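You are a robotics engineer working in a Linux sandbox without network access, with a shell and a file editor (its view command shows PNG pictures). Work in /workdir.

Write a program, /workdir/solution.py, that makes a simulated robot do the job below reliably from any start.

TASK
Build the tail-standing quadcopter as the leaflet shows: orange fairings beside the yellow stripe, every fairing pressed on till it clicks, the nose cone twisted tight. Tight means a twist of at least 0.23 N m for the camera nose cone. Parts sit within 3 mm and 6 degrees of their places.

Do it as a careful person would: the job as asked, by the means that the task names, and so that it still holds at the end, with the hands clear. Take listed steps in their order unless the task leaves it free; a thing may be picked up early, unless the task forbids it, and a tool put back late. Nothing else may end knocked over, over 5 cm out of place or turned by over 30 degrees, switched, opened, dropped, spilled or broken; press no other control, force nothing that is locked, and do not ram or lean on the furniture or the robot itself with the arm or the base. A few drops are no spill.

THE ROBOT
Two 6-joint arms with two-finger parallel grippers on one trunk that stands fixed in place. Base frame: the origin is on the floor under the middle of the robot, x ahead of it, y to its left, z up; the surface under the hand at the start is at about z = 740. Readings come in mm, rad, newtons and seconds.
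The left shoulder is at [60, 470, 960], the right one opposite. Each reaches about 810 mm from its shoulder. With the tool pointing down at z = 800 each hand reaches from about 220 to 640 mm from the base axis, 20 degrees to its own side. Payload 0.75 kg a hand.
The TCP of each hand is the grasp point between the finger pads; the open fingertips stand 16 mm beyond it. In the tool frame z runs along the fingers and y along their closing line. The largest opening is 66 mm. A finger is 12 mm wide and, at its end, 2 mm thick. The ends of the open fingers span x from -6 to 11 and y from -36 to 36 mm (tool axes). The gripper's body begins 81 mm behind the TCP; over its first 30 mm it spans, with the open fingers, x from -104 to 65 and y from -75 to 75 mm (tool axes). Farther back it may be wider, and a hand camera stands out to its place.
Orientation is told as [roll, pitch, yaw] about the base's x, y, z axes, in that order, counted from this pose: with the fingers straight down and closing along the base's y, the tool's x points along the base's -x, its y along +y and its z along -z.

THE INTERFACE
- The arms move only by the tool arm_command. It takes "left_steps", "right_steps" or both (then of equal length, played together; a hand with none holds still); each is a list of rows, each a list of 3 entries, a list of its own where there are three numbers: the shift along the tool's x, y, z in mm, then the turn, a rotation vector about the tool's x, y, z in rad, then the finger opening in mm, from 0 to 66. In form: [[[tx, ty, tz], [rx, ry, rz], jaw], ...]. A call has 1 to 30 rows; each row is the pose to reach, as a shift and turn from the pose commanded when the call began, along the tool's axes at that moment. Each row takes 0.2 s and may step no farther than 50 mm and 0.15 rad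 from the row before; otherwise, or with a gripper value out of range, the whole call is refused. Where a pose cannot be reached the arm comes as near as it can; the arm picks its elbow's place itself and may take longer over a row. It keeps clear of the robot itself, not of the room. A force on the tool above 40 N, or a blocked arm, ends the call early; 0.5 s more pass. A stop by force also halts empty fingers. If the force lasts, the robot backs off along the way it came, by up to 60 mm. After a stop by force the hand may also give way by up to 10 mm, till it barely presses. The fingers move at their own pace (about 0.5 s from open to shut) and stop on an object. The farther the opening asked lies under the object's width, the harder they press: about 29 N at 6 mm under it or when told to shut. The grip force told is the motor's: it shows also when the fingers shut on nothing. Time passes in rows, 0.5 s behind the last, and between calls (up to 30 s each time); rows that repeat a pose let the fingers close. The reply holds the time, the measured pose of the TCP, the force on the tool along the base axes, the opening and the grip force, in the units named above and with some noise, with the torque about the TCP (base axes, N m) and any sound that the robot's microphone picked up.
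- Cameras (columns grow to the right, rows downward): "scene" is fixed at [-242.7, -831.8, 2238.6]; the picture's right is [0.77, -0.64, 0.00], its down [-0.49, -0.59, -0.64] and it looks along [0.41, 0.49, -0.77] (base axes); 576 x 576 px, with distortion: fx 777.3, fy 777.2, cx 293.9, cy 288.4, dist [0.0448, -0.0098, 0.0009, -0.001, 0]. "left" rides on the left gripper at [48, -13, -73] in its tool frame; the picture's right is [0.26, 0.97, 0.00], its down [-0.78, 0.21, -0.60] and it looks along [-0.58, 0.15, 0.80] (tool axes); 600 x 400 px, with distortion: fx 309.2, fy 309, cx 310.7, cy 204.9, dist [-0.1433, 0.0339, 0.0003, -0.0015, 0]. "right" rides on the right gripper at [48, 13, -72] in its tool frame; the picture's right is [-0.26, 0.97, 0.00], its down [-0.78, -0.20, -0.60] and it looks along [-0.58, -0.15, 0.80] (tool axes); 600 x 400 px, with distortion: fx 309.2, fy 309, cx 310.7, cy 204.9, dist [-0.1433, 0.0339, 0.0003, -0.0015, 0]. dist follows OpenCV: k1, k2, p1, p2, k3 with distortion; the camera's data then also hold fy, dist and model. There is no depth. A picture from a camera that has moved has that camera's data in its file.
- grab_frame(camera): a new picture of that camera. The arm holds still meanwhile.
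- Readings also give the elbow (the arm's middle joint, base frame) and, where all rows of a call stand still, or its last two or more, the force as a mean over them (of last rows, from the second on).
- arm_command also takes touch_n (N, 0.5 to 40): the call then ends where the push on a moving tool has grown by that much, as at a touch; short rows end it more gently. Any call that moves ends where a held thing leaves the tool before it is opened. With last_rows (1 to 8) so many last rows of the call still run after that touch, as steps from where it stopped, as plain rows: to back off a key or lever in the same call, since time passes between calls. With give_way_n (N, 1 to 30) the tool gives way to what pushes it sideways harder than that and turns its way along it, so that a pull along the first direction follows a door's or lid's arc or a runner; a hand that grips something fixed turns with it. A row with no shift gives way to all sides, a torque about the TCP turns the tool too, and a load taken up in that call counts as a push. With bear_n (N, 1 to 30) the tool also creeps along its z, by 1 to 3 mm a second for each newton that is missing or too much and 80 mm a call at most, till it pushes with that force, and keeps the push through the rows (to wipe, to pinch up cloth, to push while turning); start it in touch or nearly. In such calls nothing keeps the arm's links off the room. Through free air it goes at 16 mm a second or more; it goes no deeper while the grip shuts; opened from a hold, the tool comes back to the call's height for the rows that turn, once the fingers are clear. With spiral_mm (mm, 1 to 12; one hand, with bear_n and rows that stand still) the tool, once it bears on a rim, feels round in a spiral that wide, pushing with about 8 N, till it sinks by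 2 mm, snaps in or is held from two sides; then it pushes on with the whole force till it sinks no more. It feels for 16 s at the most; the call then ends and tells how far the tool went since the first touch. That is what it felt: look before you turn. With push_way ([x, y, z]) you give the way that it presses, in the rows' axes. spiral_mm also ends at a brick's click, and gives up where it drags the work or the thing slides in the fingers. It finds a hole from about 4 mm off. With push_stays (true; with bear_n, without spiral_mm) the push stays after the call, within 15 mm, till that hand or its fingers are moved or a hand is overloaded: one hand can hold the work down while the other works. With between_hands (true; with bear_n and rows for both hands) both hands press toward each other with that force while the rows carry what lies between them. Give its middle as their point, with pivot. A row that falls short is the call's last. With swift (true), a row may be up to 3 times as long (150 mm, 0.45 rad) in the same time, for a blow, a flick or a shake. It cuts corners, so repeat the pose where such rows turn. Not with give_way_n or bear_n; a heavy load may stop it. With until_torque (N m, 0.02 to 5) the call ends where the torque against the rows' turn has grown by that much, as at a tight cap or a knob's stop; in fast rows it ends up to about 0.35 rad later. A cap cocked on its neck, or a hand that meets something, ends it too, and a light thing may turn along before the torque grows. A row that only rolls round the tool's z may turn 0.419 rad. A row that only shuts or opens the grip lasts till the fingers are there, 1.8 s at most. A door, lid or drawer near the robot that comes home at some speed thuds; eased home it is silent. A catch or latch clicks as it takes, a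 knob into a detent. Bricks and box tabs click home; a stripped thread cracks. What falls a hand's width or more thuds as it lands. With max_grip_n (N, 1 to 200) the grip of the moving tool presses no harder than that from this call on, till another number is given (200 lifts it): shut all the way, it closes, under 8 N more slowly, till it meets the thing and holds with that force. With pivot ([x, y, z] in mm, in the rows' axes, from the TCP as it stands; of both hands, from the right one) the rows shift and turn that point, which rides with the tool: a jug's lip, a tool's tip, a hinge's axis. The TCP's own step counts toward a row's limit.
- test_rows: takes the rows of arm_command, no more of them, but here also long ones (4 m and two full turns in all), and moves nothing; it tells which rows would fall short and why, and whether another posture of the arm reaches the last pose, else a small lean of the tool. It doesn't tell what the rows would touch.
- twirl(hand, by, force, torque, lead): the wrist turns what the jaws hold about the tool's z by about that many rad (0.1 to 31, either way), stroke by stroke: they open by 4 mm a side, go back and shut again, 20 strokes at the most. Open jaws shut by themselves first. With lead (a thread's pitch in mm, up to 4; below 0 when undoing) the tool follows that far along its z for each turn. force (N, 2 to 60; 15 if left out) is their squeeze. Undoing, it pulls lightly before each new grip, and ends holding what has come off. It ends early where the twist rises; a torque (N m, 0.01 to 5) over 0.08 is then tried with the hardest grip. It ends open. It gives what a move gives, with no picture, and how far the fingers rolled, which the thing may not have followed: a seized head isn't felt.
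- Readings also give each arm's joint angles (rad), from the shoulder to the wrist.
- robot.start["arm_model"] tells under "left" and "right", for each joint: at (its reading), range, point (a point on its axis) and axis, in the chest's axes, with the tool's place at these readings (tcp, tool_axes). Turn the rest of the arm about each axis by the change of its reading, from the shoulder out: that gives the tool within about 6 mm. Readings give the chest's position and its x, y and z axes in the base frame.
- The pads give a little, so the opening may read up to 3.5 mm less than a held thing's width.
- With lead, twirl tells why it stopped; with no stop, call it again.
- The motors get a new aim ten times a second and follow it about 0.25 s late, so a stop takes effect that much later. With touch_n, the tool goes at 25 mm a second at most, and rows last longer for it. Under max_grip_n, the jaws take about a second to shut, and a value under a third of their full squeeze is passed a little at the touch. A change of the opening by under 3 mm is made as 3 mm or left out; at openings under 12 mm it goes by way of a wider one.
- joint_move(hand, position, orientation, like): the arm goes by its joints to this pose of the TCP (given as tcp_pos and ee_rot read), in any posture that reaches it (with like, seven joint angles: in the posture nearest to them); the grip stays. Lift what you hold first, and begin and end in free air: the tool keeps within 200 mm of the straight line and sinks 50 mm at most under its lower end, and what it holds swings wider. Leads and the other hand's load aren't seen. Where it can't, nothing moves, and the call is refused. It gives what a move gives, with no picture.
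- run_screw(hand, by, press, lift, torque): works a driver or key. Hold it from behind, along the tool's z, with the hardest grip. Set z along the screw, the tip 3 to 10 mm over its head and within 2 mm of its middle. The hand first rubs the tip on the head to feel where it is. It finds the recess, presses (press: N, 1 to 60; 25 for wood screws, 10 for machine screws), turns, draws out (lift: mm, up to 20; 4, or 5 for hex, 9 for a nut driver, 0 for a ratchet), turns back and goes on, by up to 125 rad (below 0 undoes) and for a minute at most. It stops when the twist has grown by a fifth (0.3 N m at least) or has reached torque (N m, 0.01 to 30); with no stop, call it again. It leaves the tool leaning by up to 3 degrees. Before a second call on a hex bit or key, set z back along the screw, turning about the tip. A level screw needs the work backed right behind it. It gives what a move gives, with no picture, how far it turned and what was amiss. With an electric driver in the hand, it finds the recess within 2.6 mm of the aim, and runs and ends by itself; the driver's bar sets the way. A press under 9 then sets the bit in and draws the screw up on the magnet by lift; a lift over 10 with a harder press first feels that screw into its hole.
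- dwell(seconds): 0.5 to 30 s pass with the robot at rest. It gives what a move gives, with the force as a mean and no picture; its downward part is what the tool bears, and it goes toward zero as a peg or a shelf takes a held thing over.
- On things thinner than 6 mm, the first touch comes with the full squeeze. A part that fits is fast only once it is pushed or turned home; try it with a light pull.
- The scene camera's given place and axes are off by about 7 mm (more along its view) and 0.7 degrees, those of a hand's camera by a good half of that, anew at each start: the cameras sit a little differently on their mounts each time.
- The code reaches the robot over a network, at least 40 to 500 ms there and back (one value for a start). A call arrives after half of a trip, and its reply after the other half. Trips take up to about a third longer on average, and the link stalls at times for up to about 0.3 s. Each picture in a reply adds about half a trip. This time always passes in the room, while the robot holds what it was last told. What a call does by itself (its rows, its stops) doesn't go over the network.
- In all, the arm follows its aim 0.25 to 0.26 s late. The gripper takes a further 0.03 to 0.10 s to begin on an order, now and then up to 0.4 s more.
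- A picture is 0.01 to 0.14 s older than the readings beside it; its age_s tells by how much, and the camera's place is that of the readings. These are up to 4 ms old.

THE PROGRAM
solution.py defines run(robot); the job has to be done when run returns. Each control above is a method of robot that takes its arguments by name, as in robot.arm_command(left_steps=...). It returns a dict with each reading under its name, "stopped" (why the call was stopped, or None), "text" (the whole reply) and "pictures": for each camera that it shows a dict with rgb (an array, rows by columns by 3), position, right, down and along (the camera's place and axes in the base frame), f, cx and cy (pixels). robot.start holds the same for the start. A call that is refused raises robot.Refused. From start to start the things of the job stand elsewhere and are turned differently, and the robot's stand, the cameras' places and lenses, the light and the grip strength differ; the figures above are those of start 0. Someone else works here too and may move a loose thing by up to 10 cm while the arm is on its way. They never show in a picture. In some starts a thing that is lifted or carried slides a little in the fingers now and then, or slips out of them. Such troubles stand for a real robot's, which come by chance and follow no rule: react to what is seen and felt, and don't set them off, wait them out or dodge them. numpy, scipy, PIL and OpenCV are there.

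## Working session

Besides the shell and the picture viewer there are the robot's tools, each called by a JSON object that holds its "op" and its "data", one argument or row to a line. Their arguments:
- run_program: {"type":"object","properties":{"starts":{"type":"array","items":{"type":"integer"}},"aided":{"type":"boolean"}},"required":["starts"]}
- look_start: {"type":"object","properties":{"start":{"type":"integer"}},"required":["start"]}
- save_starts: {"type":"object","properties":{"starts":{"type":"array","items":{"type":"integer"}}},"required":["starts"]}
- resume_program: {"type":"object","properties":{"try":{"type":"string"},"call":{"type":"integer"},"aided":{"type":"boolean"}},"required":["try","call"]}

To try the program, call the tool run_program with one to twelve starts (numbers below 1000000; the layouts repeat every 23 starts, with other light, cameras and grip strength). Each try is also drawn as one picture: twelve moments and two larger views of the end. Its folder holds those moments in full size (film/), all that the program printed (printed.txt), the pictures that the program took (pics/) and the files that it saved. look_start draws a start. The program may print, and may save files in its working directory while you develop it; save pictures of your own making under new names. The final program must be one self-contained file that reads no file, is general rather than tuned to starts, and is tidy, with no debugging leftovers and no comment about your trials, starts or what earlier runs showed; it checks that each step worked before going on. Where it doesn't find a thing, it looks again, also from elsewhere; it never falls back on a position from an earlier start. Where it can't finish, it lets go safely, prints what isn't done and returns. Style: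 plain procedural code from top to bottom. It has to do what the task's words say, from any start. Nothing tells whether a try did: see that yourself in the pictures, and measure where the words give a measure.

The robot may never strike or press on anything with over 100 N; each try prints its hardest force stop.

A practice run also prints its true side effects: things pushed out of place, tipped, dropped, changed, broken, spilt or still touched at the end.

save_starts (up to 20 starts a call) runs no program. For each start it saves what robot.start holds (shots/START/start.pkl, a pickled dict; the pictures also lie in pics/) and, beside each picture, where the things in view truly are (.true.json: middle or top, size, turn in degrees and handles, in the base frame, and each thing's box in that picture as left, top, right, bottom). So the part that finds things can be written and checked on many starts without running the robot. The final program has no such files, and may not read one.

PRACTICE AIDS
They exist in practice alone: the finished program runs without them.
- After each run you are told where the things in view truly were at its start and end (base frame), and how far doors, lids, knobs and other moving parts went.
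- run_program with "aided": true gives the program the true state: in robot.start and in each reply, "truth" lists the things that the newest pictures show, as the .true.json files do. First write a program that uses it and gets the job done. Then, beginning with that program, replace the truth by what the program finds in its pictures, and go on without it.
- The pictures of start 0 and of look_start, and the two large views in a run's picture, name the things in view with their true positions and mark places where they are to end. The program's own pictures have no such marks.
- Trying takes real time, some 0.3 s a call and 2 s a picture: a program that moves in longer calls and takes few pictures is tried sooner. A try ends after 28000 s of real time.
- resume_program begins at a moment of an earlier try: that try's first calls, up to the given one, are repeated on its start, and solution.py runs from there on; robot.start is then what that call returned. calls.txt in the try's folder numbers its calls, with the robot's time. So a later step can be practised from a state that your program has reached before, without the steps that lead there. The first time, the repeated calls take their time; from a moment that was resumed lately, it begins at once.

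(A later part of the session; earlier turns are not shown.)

```bash
cd /workdir; cat src/task.py
```

```text
# ---------------------------------------------------------------- taking and fitting one part

def holding(hand):
    held = arms[hand]['held']
    return bool(held) and 0.6 * held['grasp']['width'] < arms[hand]['width'] < held['grasp']['width'] + 4


def slid_poses(view, shape, grip, others):
    """The few best fitting poses, in the tool's frame, that a part may have slid to between the fingers."""
    poses = [pose(TIP, Ry(tilt)) @ pose(-TIP) @ grip for tilt in np.arange(-1.5, 1.51, 0.05)]
    return scan(view, shape, poses, np.array([(x, 0, z) for x in range(-18, 19) for z in range(-18, 19)]), others)


def outdoes(fit, rival):
    """Whether a fit is so much better than its rival that it is to be believed; the farther off it lies, the better it must be."""
    off = gap(fit['T'], rival['T'])
    near = np.linalg.norm(off[:3]) < 2.5 and np.linalg.norm(off[3:]) < 0.06
    return fit['count'] > (1.2 if near else 1.5) * rival['count'] + 10 and (near or fit['share'] > 0.42)


def regard_held(hand):
    """Measure how the held part sits in the fingers. Gives the picture."""
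    view, thing, tool = look(hand), arms[hand]['held'], tool_pose(hand)
    shape, grip = KINDS[thing['kind']]['shape'], thing['grip']
    local = dict(view, T=inv(tool) @ view['T'])
    others = [(body, inv(tool) @ T) for body, T in bodies_but(thing)]
    spread = spread_about(TIP, grip, [1.5, 0.6, 1.5, 0.015, 0.05, 0.015])
    best = match(local, shape, grip, spread, others, (9, 7, 5, 4, 3, 2, 1.5))
    if best['share'] < 0.85 * thing['clear']:
        slid = [match(local, shape, start, spread, others, (6, 4, 3, 2, 1.5)) for start in slid_poses(local, shape, grip, others)]
        best = max([best] + [fit for fit in slid if outdoes(fit, best)], key=lambda fit: fit['count'] * fit['share'])
    note('held', thing['kind'], gap(inv(grip) @ best['T'], pose()), best['share'], best['count'])
    if best['share'] > 0.3:
        thing.update(grip=best['T'], T=tool @ best['T'], clear=max(best['share'], 0.9 * thing['clear']))
    return view


def withdraw(hand):
    start = tool_pose(hand)
    for _ in range(2):
        if glide(hand, backed(start, LOOK_BACK), 15.0):
            break


def let_go(hand, opening):
    """Open the fingers and draw them back."""
    relax(hand)
    arms[hand]['held'] = None
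    set_jaw(hand, opening)
    withdraw(hand)


def give_up_lost(hand):
    """The part has left the fingers: get clear and look for it."""
    thing, spot = arms[hand]['held'], tool_pose(hand)[:3, 3]
    note('LOST', thing['kind'], spot)
    let_go(hand, thing['grasp']['openings'][1])
    forget(thing)
    observe(look(hand))
    seek(thing['kind'], spot)


def sighted(hand, thing):
    """Take a picture of the thing that the hand is about to grip. Tells whether it was measured in it."""
    view = look(hand)
    if thing['seat'] is None or thing['seat'][0] == 'stand':
        for loose in things_of('stand') if thing['seat'] else [thing]:
            loose['clarity'] = 0.0
        observe(view)
    if thing['seat'] and remeasure(view, thing) is False and not thing['done']:
        forget(thing)
    if not is_known(thing) or thing['seen_in'] != view['number']:
        return False
    if thing['seat'] is None:
        reconsider(view, thing)
    if thing['kind'] == 'cone' and not thing['done'] and not is_lying(thing['T']):
        face_cone(view, thing)
    return True


def approach(hand, thing, grasp, opening):
    """Bring the open fingers around a part, looking at it twice on the way. Tells whether they got there."""
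    planned = thing['T']
    q = joints_for(hand, backed(thing['T'] @ grasp['T'], LOOK_BACK), 603.0)
    arms[hand]['jaw'] = 66.0
    if q is None or not (take_turn(hand) and travel(hand, q)):
        return False
    for distance in (40, 0):
        if not (sighted(hand, thing) or (distance == 0 and is_known(thing))):
            note('not sighted', thing['kind'])
            break
        goal, moved = thing['T'] @ grasp['T'], gap(thing['T'], planned)
        cost = station_cost(hand, goal, 8, opening, grasp['width'], surroundings(thing), slack=1.5)
        if np.linalg.norm(moved[:3]) > 25 or np.linalg.norm(moved[3:]) > 0.35 or cost == np.inf:
            note('replan', thing['kind'], moved, cost)
            break
        arms[hand]['jaw'] = opening
        if not glide(hand, backed(goal, distance) if distance else raised(goal, 5)):
            break
        if not distance and hover(hand, goal, TIP, lambda miss, k: np.abs(miss).max() < 1.1 + 0.2 * k, 5, 5.0):
            return True
    withdraw(hand)
    return False


def squeezed(grip, kind, point):
    """A part's pose in the tool's frame after the shutting fingers have centred it and squared its flat faces."""
    if kind in ('wing', 'battery'):
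        face = grip[:3, np.abs(grip[1, :2]).argmax()]
        grip = pose(TIP, turn(np.cross(face * np.sign(face[1]), [0, 1, 0]))) @ pose(-TIP) @ grip
    return pose((0, -apply(grip, point)[1], 0)) @ grip


def pick(move):
    """Grip a part and lift it clear. Tells whether it is held."""
    hand, thing, grasp = move['hand'], move['thing'], move['grasp']
    depth = depth_of(thing)
    if not approach(hand, thing, grasp, move['opening']):
        return False
    grip = squeezed(inv(tool_pose(hand)) @ thing['T'], thing['kind'], grasp['point'])
    set_jaw(hand, 0)
    note('gripped', thing['kind'], hand, arms[hand]['width'], world['reply'][hand + '_grasp_force'])
    if abs(arms[hand]['width'] - grasp['width']) > 4:
        let_go(hand, move['opening'])
        observe(look(hand))
        return False
    thing.update(grasp=grasp, grip=grip, seat=('hand', hand), clear=0.7, done=False)
    arms[hand]['held'] = thing
    glide(hand, raised(tool_pose(hand), depth + 22), 5.0)
    if holding(hand):
        regard_held(hand)
    return holding(hand)


def tool_for(hand, seat, spin, height):
    """The tool pose that puts the held part at a height above its place in a seat, turned about its own axis by spin."""
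    return raised(seat_pose(seat) @ pose(R=Rz(spin)), height) @ inv(arms[hand]['held']['grip'])


def foot_of(hand):
    thing = arms[hand]['held']
    return apply(tool_pose(hand) @ thing['grip'], FEET[thing['kind']])


def foot_offset(hand, seat):
    """From the place of the held part's foot in the seat to where it is."""
    return foot_of(hand) - apply(seat_pose(seat), FEET[arms[hand]['held']['kind']])


def regard_seat(hand, seat):
    """Measure the held part and, in the same picture, what it is to go into. Gives the picture."""
    view = regard_held(hand)
    if seat[0] in ('slot', 'bay', 'nose'):
        remeasure_fuselage(view)
    elif seat[0] in BEARERS:
        remeasure(view, bearer_of(seat))
    else:
        observe(view)
    return view


def station_for(hand, seat, solids):
    """Cost, turn and opening for placing the held part as it now sits in the fingers."""
    thing, (rim, _, free) = arms[hand]['held'], SEATS[seat[0]]
    grasp = dict(thing['grasp'], T=inv(thing['grip']))
    return best_station(hand, thing['kind'], raised(seat_pose(seat), free), grasp, rim - free + 6, solids, 0.3, 0.7)


def placeable(hand, seat, spin, opening):
    thing, (rim, _, free) = arms[hand]['held'], SEATS[seat[0]]
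    solids = surroundings(thing)
    if seat[0] == 'table' and gaps(balls_in(KINDS[thing['kind']]['shape'], seat_pose(seat)), solids).min() < 10:
        return False
    return station_cost(hand, tool_for(hand, seat, spin, free), rim - free + 3, opening, arms[hand]['width'], solids, slack=2.0) < np.inf


def come_over(hand, seat):
    """Carry the held part to where the camera sees it over a seat. Gives the turn and the opening for placing it, or None."""
    for _ in range(3):
        cost, spin, opening = station_for(hand, seat, surroundings(arms[hand]['held']))
        if cost == np.inf:
            note('no station')
            return None
        q = joints_for(hand, within_reach(hand, backed(tool_for(hand, seat, spin, CLEAR_HEIGHTS[seat[0]]), 42)), 603.0)
        if q is None or not travel(hand, q) or not holding(hand):
            return None
        regard_seat(hand, seat)
        if not seat_exists(seat):
            return None
        if placeable(hand, seat, spin, opening):
            return spin, opening
        note('not placeable')
    return None


def rise_clear(hand, seat):
    """Lift the held part straight up, as far as it is lower than where it may be moved sideways over a seat."""
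    lack = CLEAR_HEIGHTS[seat[0]] - foot_offset(hand, seat)[2]
    return lack < 0 or glide(hand, raised(tool_pose(hand), lack), 4.0)


def descend(hand, seat, height, step):
    """Lower the held part step by step to a height above its place. Gives how far it lags if it is held up, else 0."""
    expected = foot_offset(hand, seat)[2]
    while foot_offset(hand, seat)[2] > height + 0.7:
        depth = min(step, foot_offset(hand, seat)[2] - height + 1)
        expected -= depth
        if not ease(hand, (0, 0, -depth)):
            break
        if foot_offset(hand, seat)[2] - expected > 4.5:
            return foot_offset(hand, seat)[2] - expected
    return 0.0


def lined_up(miss, tries):
    """Whether a foot that hovers over a seat is well aimed at it, has dipped into it already, or is held up above it."""
    return miss[2] < -5 or (np.hypot(*miss[:2]) < 0.45 + 0.06 * tries and miss[2] < 3) or (miss[2] > 6 and tries > 0)


def enter(hand, seat, spin, opening):
    """Bring the held part's foot into the mouth of a seat, trying around if it lands on the rim. Tells whether it is in.

    A fairing all but touches the wing's tip, so it comes down a little farther out."""
    thing = arms[hand]['held']
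    rim, inside, _ = SEATS[seat[0]]
    outward, rise = (3.5, 6.0) if seat[0] == 'cap' else (0.0, 10.0)
    shy = pose(outward * unit((seat_pose(seat) - world['fuselage'])[:3, 3] * [1, 1, 0]))
    spot, high = 0, True
    world['entered'].add(seat)
    for _ in range(10):
        if high and not (rise_clear(hand, seat) and glide(hand, shy @ tool_for(hand, seat, spin, CLEAR_HEIGHTS[seat[0]]))):
            return False
        aside = 0.5 * np.sqrt(int(spot)) * Rz(2.4 * int(spot))[:, 0]
        goal = pose(aside) @ tool_for(hand, seat, spin, rim + 3)
        if glide(hand, raised(shy @ goal if high else goal, rise - 1)):
            if hover(hand, goal, apply(thing['grip'], FEET[thing['kind']]), lined_up, 8, rise):
                descend(hand, seat, inside - 1, 8.0)
        if not holding(hand):
            return False
        regard_seat(hand, seat)
        if not seat_exists(seat):
            return False
        miss = foot_offset(hand, seat)
        note('probe', seat, spot, miss @ seat_pose(seat)[:3, :3], world['reply'][hand + '_wrist_force'])
        if miss[2] < inside and np.hypot(*miss[:2]) < (5 if seat[0] in ('ring', 'stand') else 3):
            return True
        spot += 1 if np.hypot(*(miss - aside)[:2]) < 0.9 else 0.5
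        high = miss[2] > rim + 6
        glide(hand, raised(tool_pose(hand), max(rim + 4 - miss[2], 3)), 4.0)
        if not placeable(hand, seat, spin, opening):
            note('not placeable')
            break
    return False


def centre_ring(hand, seat):
    """A wing has play in its slot, and a motor passes between the jig's posts only with the ring brought to their middle.

    A ring that is far out catches beside a post, so the motor draws it across on a rising way. Tells whether the way is free."""
    across = world['jig'][:3, :3] @ Rz(world['stripe'] + DIAGONALS[seat[1]])[:, 1]

    def way_to_middle():
        return (world['jig'][:3, 3] - foot_of(hand)) @ across * across

    for tries in range(6):
        off = np.linalg.norm(way_to_middle())
        note('ring off', -way_to_middle() @ across, foot_offset(hand, seat)[2])
        if off < 1.3 or foot_offset(hand, seat)[2] > SEATS['ring'][0] - 1:
            break
        if off < 3.2:
            ease(hand, way_to_middle())
        else:
            for height, share in ((12, 0), (19 + min(tries, 3), 1), (13, 1)):
                glide(hand, pose(share * way_to_middle() + [0, 0, height - foot_offset(hand, seat)[2]]) @ tool_pose(hand), 2.0)
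                note('   drawn', -way_to_middle() @ across, foot_offset(hand, seat)[2])
        regard_held(hand)
    wing = bearer_of(seat)
    wing['T'] = turned(wing['T'], bearing(apply(inv(wing['T']), foot_of(hand))))
    return np.linalg.norm(way_to_middle()) < 2.8 or foot_offset(hand, seat)[2] < 8


def lead_down(hand, seat, opening):
    """Lead the part on down, a wing or the battery as far as the fingers have good room. Tells whether it may be let go."""
    arm, free = arms[hand], SEATS[seat[0]][2]
    solids, home = surroundings(arm['held']), raised(tool_pose(hand), -foot_offset(hand, seat)[2])
    height = free
    if seat[0] in ('slot', 'bay'):
        limit = station_cost(hand, raised(home, free), 0, opening, arm['width'], solids) + 0.5
        while height > 4 and station_cost(hand, raised(home, height - 8), 0, opening, arm['width'], solids) < limit:
            height -= 4
    for _ in range(3):
        if seat[0] == 'ring' and not centre_ring(hand, seat):
            break
        lag = descend(hand, seat, height, 12.0)
        if foot_offset(hand, seat)[2] < free + 2.5:
            return True
        note('held up', foot_offset(hand, seat), lag)
        if not (lag and holding(hand) and ease(hand, (0, 0, lag))):
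            break
    return False


def has_snapped():
    return 'snap' in world['heard'] or 'click' in world['heard']


def press(hand):
    """Push the held fairing down, ever harder, till it is heard to snap on. Tells whether it did."""
    base, point = arms[hand]['aim'].copy(), arms[hand]['held']['grip'][:3, 3]
    for force in (12, 18, 23, 28, 32):
        if has_snapped() or not bear(hand, force, point, base):
            break
        note('press', force, world['heard'][:30], world['reply'][hand + '_wrist_force'])
    relax(hand)
    return has_snapped()


def insert(hand, seat, spin, opening):
    """Bring the held part as far into a seat as the hand is to take it, starting afresh if it sticks. Tells whether it is there."""
    for _ in range(3):
        if not enter(hand, seat, spin, opening):
            break
        if lead_down(hand, seat, opening) and (seat[0] != 'cap' or press(hand)):
            return True
        if not (holding(hand) and rise_clear(hand, seat)):
            break
        regard_seat(hand, seat)
        if not (seat_exists(seat) and placeable(hand, seat, spin, opening)):
            break
    return False


def set_down(hand, seat, spin, opening):
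    """Stand or lay the held part on the table and look how it came to rest."""
    thing = arms[hand]['held']
    if not (glide(hand, tool_for(hand, seat, spin, 15)) and glide(hand, tool_for(hand, seat, spin, 4), 3.0)
            and ease(hand, (0, 0, -foot_offset(hand, seat)[2] - 2))):
        return False
    thing.update(T=tool_pose(hand) @ thing['grip'] @ pose(R=Rz(-spin)), seat=None)
    thing['T'] = flattened(thing)
    let_go(hand, opening)
    observe(look(hand))
    return True


def fit_in(hand, seat, spin, opening):
    """Put the held part into a seat, let go and check that it is home. The cone is first turned onto its thread."""
    thing = arms[hand]['held']
    world['heard'] = ''
    if not insert(hand, seat, spin, opening):
        if holding(hand) and seat_exists(seat):
            rise_clear(hand, seat)
        return False
    note('release', seat, foot_offset(hand, seat))
    thing.update(T=raised(seat_pose(seat) @ pose(R=Rz(spin)), 3 * (seat[0] == 'nose')), seat=seat)
    if seat[0] == 'nose':
        turn_cone(hand, thing, CLOCKWISE, FIRST_TURN)
    let_go(hand, opening)
    view = inspect(hand, thing, look(hand))
    thing['done'] = seat[0] == 'cap' or is_home(thing)
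    if view is None and seat[0] != 'cap':
        forget(thing)
        seek(thing['kind'], seat_pose(seat)[:3, 3])
    note('fitted', seat, view is not None, thing['done'], gap(thing['T'], seat_pose(seat)))
    return True


def place(hand, seat):
    """Carry the held part to a seat and leave it there. Tells whether it was let go."""
    station = come_over(hand, seat)
    return station is not None and (set_down if seat[0] == 'table' else fit_in)(hand, seat, *station)


def set_aside(hand):
    """Put the held part in the nearest free place: upright or, failing that, as it hangs in the fingers."""
    thing, tool = arms[hand]['held'], tool_pose(hand)
    solids, best = surroundings(thing), (np.inf, None)
    for rest in (None, resting(KINDS[thing['kind']]['shape'], (tool @ thing['grip'])[2, :3])):
        for stop, cost in stopovers(thing['kind'], rest, solids):
            cost += np.linalg.norm((seat_pose(stop) - tool)[:3, 3]) / 300
            if cost < best[0]:
                best = min(best, (cost + station_for(hand, stop, solids)[0], stop), key=lambda entry: entry[0])
        if best[1]:
            note('set aside', best[1], best[0])
            place(hand, best[1])
            return


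def carry_out(move):
    """Make one move. Whatever goes wrong, the hand ends empty and the list of things is up to date."""
    hand, thing = move['hand'], move['thing']
    note('MOVE', thing['kind'], hand, move['seat'], move['cost'], np.degrees(np.arccos(-move['grasp']['T'][2, 2])), thing['T'][:3, 3])
    if not (pick(move) and place(hand, move['seat'])):
        thing['misses'].append(move['hold'])
    for slack in SLACKS:
        if holding(hand):
            world['slack'] = max(world['slack'], slack)
            set_aside(hand)
    if arms[hand]['held']:
        give_up_lost(hand)


# ---------------------------------------------------------------- twisting the nose cone

# Readings of the twist, in N m; the joints' friction makes up to 0.2 of them.
TIGHT_TWIST, SURE_TWIST = 0.45, 0.72
CONE_WIDTH, CONE_PUSH, THREAD_DROP, FIRST_TURN, UNDOING_TURN = 54.5, 7.0, 1.5, 0.3, 2.0
CLOCKWISE, ANTICLOCKWISE = -1, 1


def plan_stroke(cone, way):
    """The hand, first grasp and length of the best stroke that the cone can be given this way round, or None."""
    solids, step, best = surroundings(cone), np.pi / 36, (-np.inf, None)
    for hand, lean in itertools.product(HANDS, (33, 40, 46, 52)):
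        outward = bearing(cone['T'][:3, 3] - arms[hand]['shoulder']) - bearing(cone['T'][:3, 0])
        grasps = pinch((0, 0, 19), outward + way * np.arange(-14, 15) * step, [lean], CONE_WIDTH, (66, 66))
        costs = [station_cost(hand, cone['T'] @ grasp['T'], 10, 66, CONE_WIDTH, solids) for grasp in grasps]
        for first, count in itertools.product(range(17), range(4, 13)):
            worth = 0.5 * count - max(costs[first:first + count + 1])
            if worth > best[0]:
                best = worth, (hand, grasps[first], count * step)
    return best[1]


def turn_cone(hand, cone, way, length):
    """Shut the fingers on the cone and turn it till it resists. Gives the greatest twist that was felt.

    The cone is pushed down all the while, so that it stays on its neck where the thread doesn't hold it."""
    set_jaw(hand, 0)
    start, axis, twist = tool_pose(hand), cone['T'][:3, 3], 0.0
    angles = way * np.arange(0.04, length, 0.04)
    path = [joints_for(hand, pose(axis + [0, 0, THREAD_DROP * angle], Rz(angle)) @ pose(-axis) @ start, 604.5) for angle in angles]
    path = list(itertools.takewhile(lambda q: q is not None, path))
    aims = [aim + push_lead(hand, q, TIP, CONE_PUSH) for aim, q in zip(aims_for(hand, path, arms[hand]['q']), path)]
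    bear(hand, CONE_PUSH, TIP, arms[hand]['aim'].copy())
    while aims and twist < SURE_TWIST and abs(arms[hand]['width'] - CONE_WIDTH) < 4:
        count = 1 if twist > TIGHT_TWIST else 2
        if not play(hand, aims[:count], hold=2):
            break
        aims, twist = aims[count:], max(twist, world['reply'][hand + '_moment'][2])
        note('twist', np.degrees(gap(tool_pose(hand), start)[5]), world['reply'][hand + '_moment'][2], world['heard'][:30])
    cone.update(T=turned(cone['T'], gap(tool_pose(hand), start)[5]), faced=False)
    return twist


def lens_bearing(cone):
    """How far the cone's lens is turned from the stripe."""
    return bearing((inv(world['fuselage']) @ cone['T'])[:3, 0])


def stroke(cone, way, longest=FULL):
    """Give the cone one stroke and look whether it still sits on its neck. Gives the twist that was felt."""
    plan, twist = daring(plan_stroke, cone, way), 0.0
    if plan is None:
        return twist
    hand, grasp, length = plan
    if approach(hand, cone, grasp, 66):
        twist = turn_cone(hand, cone, way, min(length, longest))
        let_go(hand, 66)
    if inspect(hand, cone, look(hand)) is None:
        forget(cone)
        seek('cone', cone['T'][:3, 3])
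    cone['done'] = is_known(cone) and not is_cocked(cone['T'])
    note('stroke', hand, twist, np.degrees(lens_bearing(cone)), cone['T'][2, 3] - world['jig'][2, 3], cone['done'])
    return twist


def tighten(cone):
    """Twist the cone stroke by stroke till it stops against a twist well over the one that is asked. Tells whether it did."""
    for _ in range(6):
        before = cone['T']
        twist = stroke(cone, CLOCKWISE)
        if not cone['done']:
            break
        if twist > TIGHT_TWIST:
            find_lens(cone)
            if twist > SURE_TWIST or abs(gap(cone['T'], before)[5]) < 0.1:
                return True
    return False


def is_askew(cone):
    """Whether the tightened cone's lens has ended beside the stripe instead of over it."""
    return abs(lens_bearing(cone)) > (0.09 if cone['faced'] else 0.5)


def loosen(cone):
    """Turn the cone back till it is well off its thread, so that it can be lifted alone and set on afresh."""
    tight, undone = dict(cone), 0.0
    for _ in range(5):
        before = cone['T']
        stroke(cone, ANTICLOCKWISE, max(UNDOING_TURN + 0.1 - undone, 0.4))
        undone += gap(cone['T'], before)[5]
        if cone['done'] and undone > UNDOING_TURN:
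            measured = find_lens(cone) and tight['faced']
            cone['done'] = measured and abs(gap(cone['T'], tight['T'])[5]) < QUARTER_TURN + 0.2
        if not cone['done']:
            return


# ---------------------------------------------------------------- the job

MOST_MISSES = 8


def daring(plan, *things):
    """The move that a plan gives with the usual room around the hand or, failing that, with less."""
    for slack in SLACKS:
        world['slack'] = slack
        move = plan(*things)
        if move:
            return move
    world['slack'] = 0.0
    return None


def make_room():
    """Before anything is built, set the parts in the open that the quadcopter would shut in."""
    for _ in range(8):
        world['slack'] = 0.0
        thing = shut_in_part()
        move = thing and daring(plan_clearing, thing)
        if not move:
            return
        carry_out(move)


def open_steps():
    return [(kind, seat) for kind, seat in steps() if not (thing_at(*seat) and thing_at(*seat)['done'])]


def plan_filling(things, seat):
    kind = things[0]['kind']
    placing = placings(kind, seat, holds_for(kind, 'standing'), surroundings(thing_at(*seat)), 0.3)
    return placing and (plan_move(things, seat, placing) or plan_clearing(things[0]))


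def plan_step(kind, seat):
    """The next move toward filling a seat, or None. Parts that have fallen over are stood up first."""
    for thing in loose_parts():
        move = is_lying(thing['T']) and len(thing['misses']) < MOST_MISSES and daring(plan_clearing, thing)
        if move:
            return move
    filled_seats = [earlier for _, earlier in steps()[:steps().index((kind, seat))]]
    spare = [thing for thing in things_of(kind) if thing['seat'] not in filled_seats and not is_lying(thing['T'])]
    spare = [thing for thing in spare if thing['seat'] == seat] or spare
    spare = [thing for thing in spare if len(thing['misses']) < MOST_MISSES]
    near = [thing for thing in loose_parts() if np.linalg.norm((thing['T'] - seat_pose(seat))[:2, 3]) < 150]
    return spare and (daring(plan_filling, spare, seat) or cheapest_move(map(plan_clearing, near)))


def advance(kind, seat):
    """Make one move toward filling a seat. Tells whether there is hope for it."""
    move = plan_step(kind, seat)
    if move:
        carry_out(move)
        return True
    lacking = missing(kind)
    seek(kind, world['jig'][:3, 3])
    return missing(kind) < lacking


def fill_seats():
    """Do the leaflet's steps in their order. Tells whether every part is in its place."""
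    for _ in range(70):
        if not (open_steps() and advance(*open_steps()[0])):
            break
        stage()
    return not open_steps()


def build():
    """Fit all parts and tighten the nose cone. Gives a list of what isn't done."""
    stage()
    make_room()
    for tries_left in (2, 1, 0):
        if not fill_seats():
            break
        cone = thing_at('nose', 0)
        if tighten(cone):
            if not is_askew(cone):
                return []
            if not tries_left:
                return ["nose cone's lens over the stripe"]
            loosen(cone)
    return ['%s in %s %d' % (kind, *seat) for kind, seat in open_steps()] + ['nose cone twisted tight']


def run(robot):
    undone = build() if get_ready(robot) else ['the whole job, as the jig with the fuselage was not found']
    for hand in HANDS:
        park(hand)
    print('Not done: ' + '; '.join(undone) if undone else 'The quadcopter is built.')
```

```bash
cd /workdir; cat src/parts.py src/arm.py src/hand.py
```

```text
# ---------------------------------------------------------------- the parts, in mm

FUSELAGE_TOP, SHOULDER_RING, SLOT_FLOOR, BAY_FLOOR, RAIL_PLACE = 137.0, 131.0, 66.0, 81.0, 17.88
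RING_PLACE, RING_HEIGHT, FLANGE_TOP, MOTOR_FOOT = 72.1, 11.9, 5.37, -22.4
STAND_HEIGHT, STAND_SEATS = 38.0, (-81, -27, 27, 81)
DIAGONALS = np.pi / 4 + np.arange(4) * np.pi / 2
LENS = pose((-19.9, 0, 62.35), Ry(-1.19))


def fuselage_shape():
    """The origin is on the table under its axis and the stripe faces -x."""
    shape = new_shape()
    add_hull(shape, [(26 * np.cos(a), 26 * np.sin(a), z) for a in np.arange(8) * np.pi / 4 for z in (6, 66)])
    add_lathe(shape, [(27.9, 66.2), (27.9, SHOULDER_RING)])
    add_lathe(shape, [(24.63, SHOULDER_RING), (24.63, FUSELAGE_TOP)])
    neck, head = 2.85, 5.89
    mouth, flank = np.sqrt(24.63 ** 2 - neck ** 2), np.sqrt(27.9 ** 2 - neck ** 2)
    half_slot = [(mouth, neck), (22.43, neck), (22.43, head), (17.6, head)]
    for angle in DIAGONALS:
        T = pose(R=Rz(angle))
        add_lines(shape, [(x, y, FUSELAGE_TOP) for x, y in half_slot] + [(x, -y, FUSELAGE_TOP) for x, y in half_slot[::-1]], T, step=1.2)
        add_lines(shape, [(14.05, -14.05, FUSELAGE_TOP), (14.05, 14.05, FUSELAGE_TOP)], T)
        for side in (-1, 1):
            add_lines(shape, [(flank, neck * side, SHOULDER_RING), (flank, neck * side, SLOT_FLOOR + 1)], T)
        for radius, z in ((24.63, FUSELAGE_TOP), (27.9, SHOULDER_RING)):
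            add_arc(shape, radius, z, T, np.arcsin(neck / radius), np.pi / 2 - np.arcsin(neck / radius))
    add_lines(shape, [(-27.44, y, z) for y, z in ((-6.44, 71.1), (6.44, 71.1), (6.44, 126.6), (-6.44, 126.6))], closed=True)
    return shape


def jig_shape():
    """The fuselage with the plate and the posts around it."""
    shape = fuselage_shape()
    add_arc(shape, 106.95, 6.1, step=4)
    add_hull(shape, [(106 * np.cos(a), 106 * np.sin(a), z) for a in np.arange(20) * np.pi / 10 for z in (0, 6)])
    for angle in DIAGONALS:
        for side in (-1, 1):
            add_box(shape, (84.23, 95.67), sorted((13.04 * side, 18.52 * side)), (6.1, 65.5), pose(R=Rz(angle)), 2.5, foot=False)
        add_arc(shape, 1.48, 8.1, pose(Rz(angle - np.pi / 4) @ [91.85, 0, 0]))
    return shape


def wing_shape():
    """The origin is under the back of the rail and x runs toward the ring."""
    shape = new_shape()
    head, neck, height = 5.58, 2.63, 64.0
    half_rail = [(10.63, neck), (4.26, neck), (4.26, head), (0, head)]
    add_lines(shape, [(x, y, height) for x, y in half_rail] + [(x, -y, height) for x, y in half_rail[::-1]], step=1.2)
    for x, y in itertools.product((0, 4.26), (-head, head)):
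        add_lines(shape, [(x, y, 4), (x, y, height)])
    toe = [(x, y, 0) for x in (0.85, 3.4) for y in (-3.35, 3.35)]
    add_lines(shape, [(0, -head, 4), toe[0], toe[1], (0, head, 4)], step=1.2)
    add_hull(shape, toe + list(itertools.product((0, 4.26), (-head, head), (4, height))))
    add_hull(shape, list(itertools.product((4.26, 10.63), (-neck, neck), (0, height))))
    a = np.arange(128) * np.pi / 64
    up, across = np.cos(a), np.sin(a) * (1 - 0.06 * np.cos(a) + 0.46 * np.cos(a) ** 2)
    root = np.c_[10.63 + 0 * a, 6.41 * across, 32.2 * (1 + up)]
    tip = np.c_[53.82 + 0 * a, 6.0 * across, 17.3 * (1 + up)]
    add_loft(shape, root, tip)
    add_lines(shape, root[::2], closed=True, step=9)
    add_lines(shape, tip[::3], closed=True, step=9)
    T = pose((RING_PLACE, 0, 0))
    add_lathe(shape, [(17.48, 0), (17.48, RING_HEIGHT)], T)
    for radius, z in ((17.48, 0), (17.48, RING_HEIGHT), (11.77, RING_HEIGHT)):
        add_arc(shape, radius, z, T)
    return shape


def bullet_shape(radius, bore, shoulder, height):
    shape = new_shape()
    a = np.linspace(0, np.pi / 2, 14)[:-1]
    add_lathe(shape, [(radius, 0)] + list(zip(radius * np.cos(a) ** 1.1, shoulder + (height - shoulder) * np.sin(a))) + [(0.01, height)])
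    add_arc(shape, radius, 0)
    add_arc(shape, bore, 0)
    return shape


def cone_shape():
    """The lens looks toward -x."""
    shape = bullet_shape(27.7, 25.1, 30.7, 76.1)
    add_arc(shape, 7.72, 0, LENS)
    add_arc(shape, 4.73, 0, LENS)
    add_lathe(shape, [(7.72, -4), (7.72, 0)], LENS)
    return shape


def battery_shape():
    shape = new_shape()
    add_box(shape, (-13.65, 13.65), (-13.65, 13.65), (0, 73.6))
    add_lines(shape, [(-13.65, -13.65, 6.2), (13.65, -13.65, 6.2), (13.65, 13.65, 6.2), (-13.65, 13.65, 6.2)], closed=True)
    return shape


def motor_shape():
    """The origin is in the plane on which the flange rests."""
    shape = new_shape()
    add_lathe(shape, [(14.2, 0), (14.2, 4.57), (13.4, FLANGE_TOP)])
    add_lathe(shape, [(6.98, FLANGE_TOP), (6.98, 17.0), (6.18, 17.8)])
    for radius, z in ((14.2, 0), (14.2, 4.57), (6.98, FLANGE_TOP), (6.98, 17.0)):
        add_arc(shape, radius, z)
    add_lathe(shape, [(11.0, MOTOR_FOOT), (11.0, 0)])
    add_lathe(shape, [(2.5, -31), (2.5, MOTOR_FOOT)])
    add_arc(shape, 11.0, MOTOR_FOOT)
    add_arc(shape, 11.0, -14.06)
    return shape


def stand_shape():
    shape = new_shape()
    add_box(shape, (-109.8, 109.8), (-23.9, 23.9), (33, STAND_HEIGHT), step=3)
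    for ends in ((-109.6, -102), (102, 109.6)):
        add_box(shape, ends, (-30, 30), (0, 33), step=3)
    return shape


def leaflet_shape():
    """The origin is under the middle of the sheet's lower edge, and the sheet leans back toward x."""
    shape = new_shape()
    sheet = [(0, -210, 1), (0, 210, 1), (139, 210, 264), (139, -210, 264)]
    add_lines(shape, sheet, closed=True, step=6)
    add_hull(shape, sheet + [(x + 4, y, z - 1) for x, y, z in sheet])
    add_hull(shape, [(x, y, z) for y in (-150, 150) for x, z in ((6, 0), (193, 0), (100, 175))])
    return shape


FUSELAGE, JIG, WING = fuselage_shape(), jig_shape(), wing_shape()
FAIRING, CONE, BATTERY, MOTOR = bullet_shape(17.55, 14.7, 19.7, 42.0), cone_shape(), battery_shape(), motor_shape()
STAND, LEAFLET = stand_shape(), leaflet_shape()


# ---------------------------------------------------------------- the arms and their errors

HANDS = ('left', 'right')
TABLE_HEIGHT = 740.0
DOWN = np.diag([-1.0, 1.0, -1.0])
UPPER_ARM, FOREARM, HAND_LENGTH, ELBOW_OFFSET = 305.85, 300.0, 199.75, 0.19595
JOINT_SIGNS = {'left': np.array([-1, 1, 1, -1, 1, -1]), 'right': np.ones(6)}
JOINT_LOW = np.array([-2.0, -1.6, 0.0, -2.95, 0.12, -2.95])
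JOINT_HIGH = np.array([2.0, 1.215, 2.9, 2.95, 2.15, 2.95])
# Per arm: offsets of the six joints, shift and turn of its base, shift and turn of its camera on the mount.
ARM_ERRORS = np.r_[0.025, 0.008, 0.008, 0.06, 0.03, 0.04, [5, 5, 2], [0.007] * 3, [3] * 3, [0.006] * 3]

# How far the joints give, in rad per N m, and how far an aim must lead to move them when they bear no load.
GIVE = np.array([0.005, 0.003, 0.003, 0.010, 0.008, 0.015])
STICTION = np.array([0.0036, 0.0028, 0.0028, 0.002, 0.002, 0.004])

world = {}
arms = {}


def other(hand):
    return HANDS[1 - HANDS.index(hand)]


def chain(hand, q, errors=np.zeros(18)):
    """Tool pose, joint axes and points on them, for joint readings q and the given errors of the arm."""
    q = q + errors[:6]
    shoulder = arms[hand]['shoulder'] + errors[6:9]
    base = turn(errors[9:12]) @ Rz(q[0])
    forearm = base @ Ry(q[1] + q[2])
    rolled = forearm @ Rz(q[3])
    R = rolled @ Ry(q[4]) @ Rz(q[5])
    elbow = shoulder + base @ Ry(q[1] + ELBOW_OFFSET)[:, 2] * UPPER_ARM
    wrist = elbow + forearm[:, 2] * FOREARM
    axes = np.array([base[:, 2], base[:, 1], base[:, 1], forearm[:, 2], rolled[:, 1], R[:, 2]])
    return pose(wrist + R[:, 2] * HAND_LENGTH, R), axes, np.array([shoulder, shoulder, elbow, wrist, wrist, wrist])


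def turn_slopes(axes, points, place):
    """Nudges of a pose at place, one column for a unit turn about each axis."""
    return np.vstack([np.cross(axes, place - points).T, axes.T])


def tool_at(hand, q):
    return chain(hand, q, arms[hand]['errors'])[0]


def tool_pose(hand):
    return tool_at(hand, arms[hand]['q'])


def camera_mount(hand):
    return nudged(arms[hand]['mount'], arms[hand]['errors'][12:])


def camera_slopes(hand, q, place):
    """Nudges of a pose at place that rides with the camera, one column for each error of the arm."""
    tool, axes, points = chain(hand, q, arms[hand]['errors'])
    eye = (tool @ camera_mount(hand))[:3, 3]
    shifts = np.eye(6)[:, :3]
    return np.hstack([turn_slopes(axes, points, place), shifts, turn_slopes(np.eye(3), points[0], place),
                      shifts @ tool[:3, :3], turn_slopes(tool[:3, :3].T, eye, place)])


def joints_for(hand, T, reach=601.0):
    """Joint readings that put the true tool at T, or None."""
    errors = arms[hand]['errors']
    T = inv(pose(arms[hand]['shoulder'] + errors[6:9], turn(errors[9:12]))) @ T
    wrist = T[:3, 3] - HAND_LENGTH * T[:3, 2]
    span = np.linalg.norm(wrist)
    if not 200 < span < reach:
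        return None
    bend = np.arccos((span ** 2 - UPPER_ARM ** 2 - FOREARM ** 2) / (2 * UPPER_ARM * FOREARM))
    rise = np.arctan2(np.hypot(*wrist[:2]), wrist[2]) - np.arctan2(FOREARM * np.sin(bend), UPPER_ARM + FOREARM * np.cos(bend))
    base = np.arctan2(wrist[1], wrist[0])
    M = (Rz(base) @ Ry(rise + bend)).T @ T[:3, :3]
    q = np.array([base, rise - ELBOW_OFFSET, bend + ELBOW_OFFSET, np.arctan2(M[1, 2], M[0, 2]),
                  np.arccos(np.clip(M[2, 2], -1, 1)), np.arctan2(M[2, 1], -M[2, 0])]) - errors[:6]
    return q if np.all((q > JOINT_LOW) & (q < JOINT_HIGH)) else None


def leaning(heading, lean, roll=0.0):
    """Tool axes with the fingers leaning from the vertical toward the heading."""
    return Rz(heading) @ Ry(-lean) @ DOWN @ Rz(roll)


def read_pose(hand, reply):
    return pose(reply[hand + '_tcp_pos'], Rotation.from_euler('xyz', reply[hand + '_ee_rot']).as_matrix() @ DOWN)


def take_readings(reply):
    """Keep the reply; the coarse joint readings are sharpened by the finer reading of the tool's pose."""
    world['reply'] = reply
    scale = np.repeat([1 / 0.12, 1 / 0.001], 3)
    for hand in HANDS:
        q = np.delete(reply[hand + '_joint angles'], 2) * JOINT_SIGNS[hand]
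        T, axes, points = chain(hand, q)
        J = turn_slopes(axes, points, T[:3, 3]) * scale[:, None]
        arms[hand]['q'] = q + np.linalg.solve(J.T @ J + np.eye(6) / 0.0015 ** 2, J.T @ (gap(read_pose(hand, reply), T) * scale))
        arms[hand]['width'] = reply[hand + '_gripper_width']
    return reply


def begin(robot):
    start = robot.start
    world.clear()
    world.update(robot=robot, sightings=[], things=[], pictures=0, heard='', ready=False, slack=0.0, entered=set())
    world['jig'] = world['first_jig'] = pose((0, 0, TABLE_HEIGHT))
    world['spread'] = np.diag(np.r_[ARM_ERRORS, ARM_ERRORS, 15, 15, 3, 0.06] ** 2)
    for hand in HANDS:
        arms[hand] = dict(shoulder=np.round(np.add(start['chest position'], start['arm_model'][hand]['point'][1])),
                          mount=inv(read_pose(hand, start)) @ make_view(start['pictures'][hand])['told'],
                          errors=np.zeros(18), jaw=66.0, held=None, adrift=True)
    take_readings(start)
    for hand in HANDS:
        arms[hand]['aim'] = arms[hand]['q'].copy()


# ---------------------------------------------------------------- moving

def rows_between(hand, first, last, pace):
    """Joint vectors from first to last, so close that each makes a row."""
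    for count in itertools.count(1):
        path = [first + (last - first) * k / count for k in range(count + 1)]
        poses = [chain(hand, q)[0] for q in path]
        steps = np.array([gap(b, a) for a, b in zip(poses, poses[1:])])
        longest = max(np.linalg.norm(steps[:, :3], axis=1).max() / pace, np.linalg.norm(steps[:, 3:], axis=1).max() / 0.14)
        if longest <= 1 and np.abs(last - first).max() / count < 0.2:
            return path[1:]


def play(hand, aims, pace=45.0, hold=0):
    """Lead the arm's aim through these joint vectors. Tells whether all rows ran."""
    arm = arms[hand]
    if arm['adrift']:
        settle(hand)
    path = [q for a, b in zip([arm['aim']] + list(aims), aims) for q in rows_between(hand, a, b, pace)]
    path += path[-1:] * hold
    for first in range(0, len(path), 28):
        part = path[first:first + 28]
        back = inv(chain(hand, arm['aim'])[0])
        steps = [back @ chain(hand, q)[0] for q in part]
        rows = [[S[:3, 3].tolist(), turn_of(S[:3, :3]).tolist(), float(arm['jaw'])] for S in steps]
        try:
            reply = take_readings(world['robot'].arm_command(**{hand + '_steps': rows}))
        except world['robot'].Refused:
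            return False
        world['heard'] += reply['text'].partition('heard')[2]
        arm['aim'] = part[-1]
        if reply['stopped'] or 'approached as far as' in reply['text']:
            arm.update(aim=arm['q'] + dead_band(hand, arm['q'])[0], adrift=True)
            return False
    return True


def settle(hand):
    """Make the arm's aim known again after a call that ended early: a move by the joints sets it outright."""
    arm, robot = arms[hand], world['robot']
    arm.update(aim=arm['q'] + dead_band(hand, arm['q'])[0], adrift=False)
    T = chain(hand, arm['aim'])[0]
    try:
        take_readings(robot.joint_move(hand=hand, position=T[:3, 3].tolist(),
                                       orientation=Rotation.from_matrix(T[:3, :3] @ DOWN).as_euler('xyz').tolist(),
                                       like=np.insert(arm['aim'] * JOINT_SIGNS[hand], 2, 0).tolist()))
    except robot.Refused:
        arm['aim'] = arm['q'].copy()


def dead_band(hand, q):
    """Middle and half width of the range of aims, counted from q, in which sag and friction keep the joints at q."""
    tool, axes, points = chain(hand, q)
    loads = ((7.85, (points[0] + points[2]) / 2, 2), (7.16, (points[2] + points[3]) / 2, 3), (7.06, apply(tool, [-15, 0, -105]), 6))
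    torque = sum(-weight / 1000 * turn_slopes(axes, points, place)[2] * (np.arange(6) < joints) for weight, place, joints in loads)
    return -GIVE * torque, STICTION + 0.0015 * np.abs(torque)


def aims_for(hand, path, start):
    """Aims that lead the joints along the path by as much as sag and friction hold them back."""
    aims, at = [], start
    for q in path:
        way = np.sign(q - at) * (np.abs(q - at) > 0.0006)
        middle, half = dead_band(hand, q)
        aims.append(q + middle + way * half)
        at = np.where(way != 0, q, at)
    return aims


def drive(hand, path, pace=45.0, hold=1):
    return play(hand, aims_for(hand, path, arms[hand]['q']), pace, hold)


def within_reach(hand, T, reach=602.0):
    """T, drawn level toward the shoulder as far as the arm's length demands."""
    wrist = T[:3, 3] - HAND_LENGTH * T[:3, 2] - arms[hand]['shoulder'] - arms[hand]['errors'][6:9]
    excess = np.hypot(*wrist[:2]) - np.sqrt(max(reach ** 2 - wrist[2] ** 2, 0))
    return pose(-max(excess, 0) * unit(wrist * [1, 1, 0])) @ T


def straight(hand, first, last, step=12.0):
    """Joint vectors along the straight way between two tool poses, or None where part of it is out of reach."""
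    way = gap(last, first)
    count = int(max(np.linalg.norm(way[:3]) / step, np.linalg.norm(way[3:]) / 0.1)) + 1
    path = [joints_for(hand, within_reach(hand, nudged(first, way * k / count), 603.5), 604.0) for k in range(1, count + 1)]
    return None if any(q is None for q in path) else path


def glide(hand, goal, step=12.0, hold=1):
    path = straight(hand, tool_pose(hand), goal, step)
    return path is not None and drive(hand, path, hold=hold)


def hover(hand, goal, point, good, tries, rise=10.0):
    """Come down onto the goal over and over, each time allowing for the last miss, till a point of the tool misses it
    by so little that good(miss, tries so far) holds. Tells whether it came near.

    Every joint arrives moving, and the same way each time, so that its friction acts alike."""
    arm = arms[hand]
    q, over = joints_for(hand, goal, 604.0), joints_for(hand, within_reach(hand, raised(goal, rise), 604.0), 604.5)
    if q is None or over is None:
        return False
    tool, axes, points = chain(hand, q, arm['errors'])
    J = turn_slopes(axes, points, apply(tool, point))
    back = np.where(np.linalg.solve(J, np.eye(6)[2]) < 0, -1, 1) * np.maximum(np.abs(over - q), [0.005, 0.005, 0.006, 0.012, 0.012, 0.012])
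    aims = aims_for(hand, [over] + [q + share * back for share in (1, 0.6, 0.35, 0.15, 0)], q)
    trim = np.zeros(6)
    for k in range(tries):
        if not play(hand, [aims[n] + trim for n in (0, 0, 1, 1, 2, 3, 4, 5)], hold=2):
            return False
        miss = apply(tool_pose(hand), point) - apply(goal, point)
        if good(miss, k):
            break
        trim -= J[:3].T @ np.linalg.solve(J[:3] @ J[:3].T + 30.0 ** 2 * np.eye(3), np.clip(miss, -3, 3) * [0.6, 0.6, 0.4])
    note('hover', k + 1, miss)
    return np.hypot(*miss[:2]) < 3 and miss[2] < 6


def ease(hand, shift):
    """Go on by a small shift from where the tool is, keeping the lead that the joints have."""
    arm = arms[hand]
    start = tool_pose(hand)
    path = straight(hand, start, pose(shift) @ start, 2.0)
    return path is not None and play(hand, [q + arm['aim'] - arm['q'] for q in path], hold=1)


def push_lead(hand, q, point, force):
    """How far the aim must lead the joints for a point of the tool to push down with a force in N."""
    tool, axes, points = chain(hand, q)
    return -GIVE * turn_slopes(axes, points, apply(tool, point))[2] * force / 1000


def bear(hand, force, point, base, rows=3):
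    """Push down on a point of the tool with a force in N, by leading the aim beyond base."""
    arm = arms[hand]
    aim = np.minimum(base + push_lead(hand, arm['q'], point, force), JOINT_HIGH + 0.004)
    return play(hand, [arm['aim'] + (aim - arm['aim']) * (k + 1) / rows for k in range(rows)], hold=2)


def relax(hand):
    """Take back whatever lead or push the aim has, so that the tool stays where it is when the fingers open."""
    return play(hand, [arms[hand]['q'] + dead_band(hand, arms[hand]['q'])[0]], hold=1)


def set_jaw(hand, opening):
    arms[hand]['jaw'] = opening
    return play(hand, [arms[hand]['aim']], hold=3)


# ---------------------------------------------------------------- the gripper's shape

def finger_shape(side):
    """One finger in tool axes, with the inner face of its tip at y = 0."""
    shape = new_shape()
    sections = ((-1.2, 7.8, 0, 2.4, 16.7), (-13.8, 14.8, 3.3, 16.5, -17), (-20.8, 19, 5.4, 23.5, -35), (-27, 22, 7.5, 26.5, -50))
    blade = [(x, y, z) for x0, x1, y0, y1, z in sections for x in (x0, x1) for y in (y0, y1)]
    knuckle = [(18.3 + 9.6 * np.cos(a), y, -49.7 + 9.6 * np.sin(a)) for a in np.arange(12) * np.pi / 6 for y in (7, 26.5)]
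    root = list(itertools.product((-38, 16), (7, 29), (-80, -46)))
    for corners in (blade, knuckle, root):
        add_hull(shape, np.array(corners) * [1, side, 1])
    return shape


FINGERS = {side: finger_shape(side) for side in (-1, 1)}


def fingers_of(hand):
    return [(FINGERS[side], tool_pose(hand) @ pose((0, side * arms[hand]['width'] / 2, 0))) for side in (-1, 1)]


def finger_free(hand, view):
    """The part of a hand camera's picture that its own fingers leave free."""
    doubt = np.sqrt(np.diag(world['spread'])[18 * HANDS.index(hand):][12:15].max())
    return cv2.distanceTransform(1 - cover(view, fingers_of(hand)), cv2.DIST_L2, 3) > 3 + 7 * doubt


FINGER_BALLS = np.array([(x, y, z, r) for xs, y, z, r in (
    ((1, 5.5), 1.5, 14.5, 2.2), ((-1, 3, 7), 3, 9, 3.2), ((-3, 2, 7), 5, 2, 4.5), ((-5, 1, 7), 7.3, -7, 5.8),
    ((-7, 0.5, 8), 10, -17, 7.5), ((-10, 0, 9), 13, -30, 9.5), ((-16, 0, 17), 17, -47, 11.5), ((-8, 11), 17, -65, 14)) for x in xs])
PALM_BALLS = np.array([(x, y, -92, 17) for x in (-3, 11) for y in range(-60, 61, 20)]
                      + [(x, y, -82, 14) for x in (35, 52) for y in (-14, 0, 14)]
                      + [(-83, y, -115, 32) for y in (-8, 8)]
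                      + [(-45, 0, -118, 22), (-8, 0, -125, 34), (-5, 0, -160, 38), (0, 0, -200, 42)])
# The room that is wanted around each sphere of the two fingers, the palm and the arm.
MARGINS = np.repeat([6.0, 15.0, 30.0], [2 * len(FINGER_BALLS), len(PALM_BALLS), 12])
TRUNK = new_shape()
add_hull(TRUNK, list(itertools.product((-300, 200), (-700, 700), (600, 845))))


def balls_of(hand, q, width):
    """Spheres (x, y, z, radius) that cover the gripper and the arm."""
    tool, _, points = chain(hand, q, arms[hand]['errors'])
    finger = FINGER_BALLS + [0, width / 2, 0, 0]
    balls = np.vstack([finger, finger * [1, -1, 1, 1], PALM_BALLS])
    balls[:, :3] = apply(tool, balls[:, :3])
    share = np.linspace(0.15, 1, 6)[:, None]
    links = [np.c_[points[a] + share * (points[b] - points[a]), np.full(6, radius)] for a, b, radius in ((3, 2, 42), (2, 1, 60))]
    return np.vstack([balls] + links)


def balls_in(shape, T):
    """Points at the middles and corners of a body's hulls, as spheres without size."""
    points = np.vstack([np.vstack([corners[::len(corners) // 24 + 1], middle]) for _, middle, _, corners in shape['hulls']])
    return np.c_[apply(T, points), np.zeros(len(points))]


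def solids_of(bodies):
    """The planes, middles and radii of the bodies' hulls, in the base frame."""
    hulls = [(planes @ inv(T), apply(T, middle), radius) for shape, T in bodies for planes, middle, radius, _ in shape['hulls']]
    planes, middles, radii = zip(*hulls)
    return planes, np.array(middles), np.array(radii)


def gaps(balls, solids, enough=30.0):
    """How far each sphere is from the nearest solid, or enough."""
    planes, middles, radii = solids
    least = np.full(len(balls), enough)
    for k in np.flatnonzero((cdist(balls[:, :3], middles) - balls[:, 3:] - radii < enough).any(0)):
        least = np.minimum(least, (balls[:, :3] @ planes[k][:, :3].T + planes[k][:, 3]).max(1) - balls[:, 3])
    return least
```

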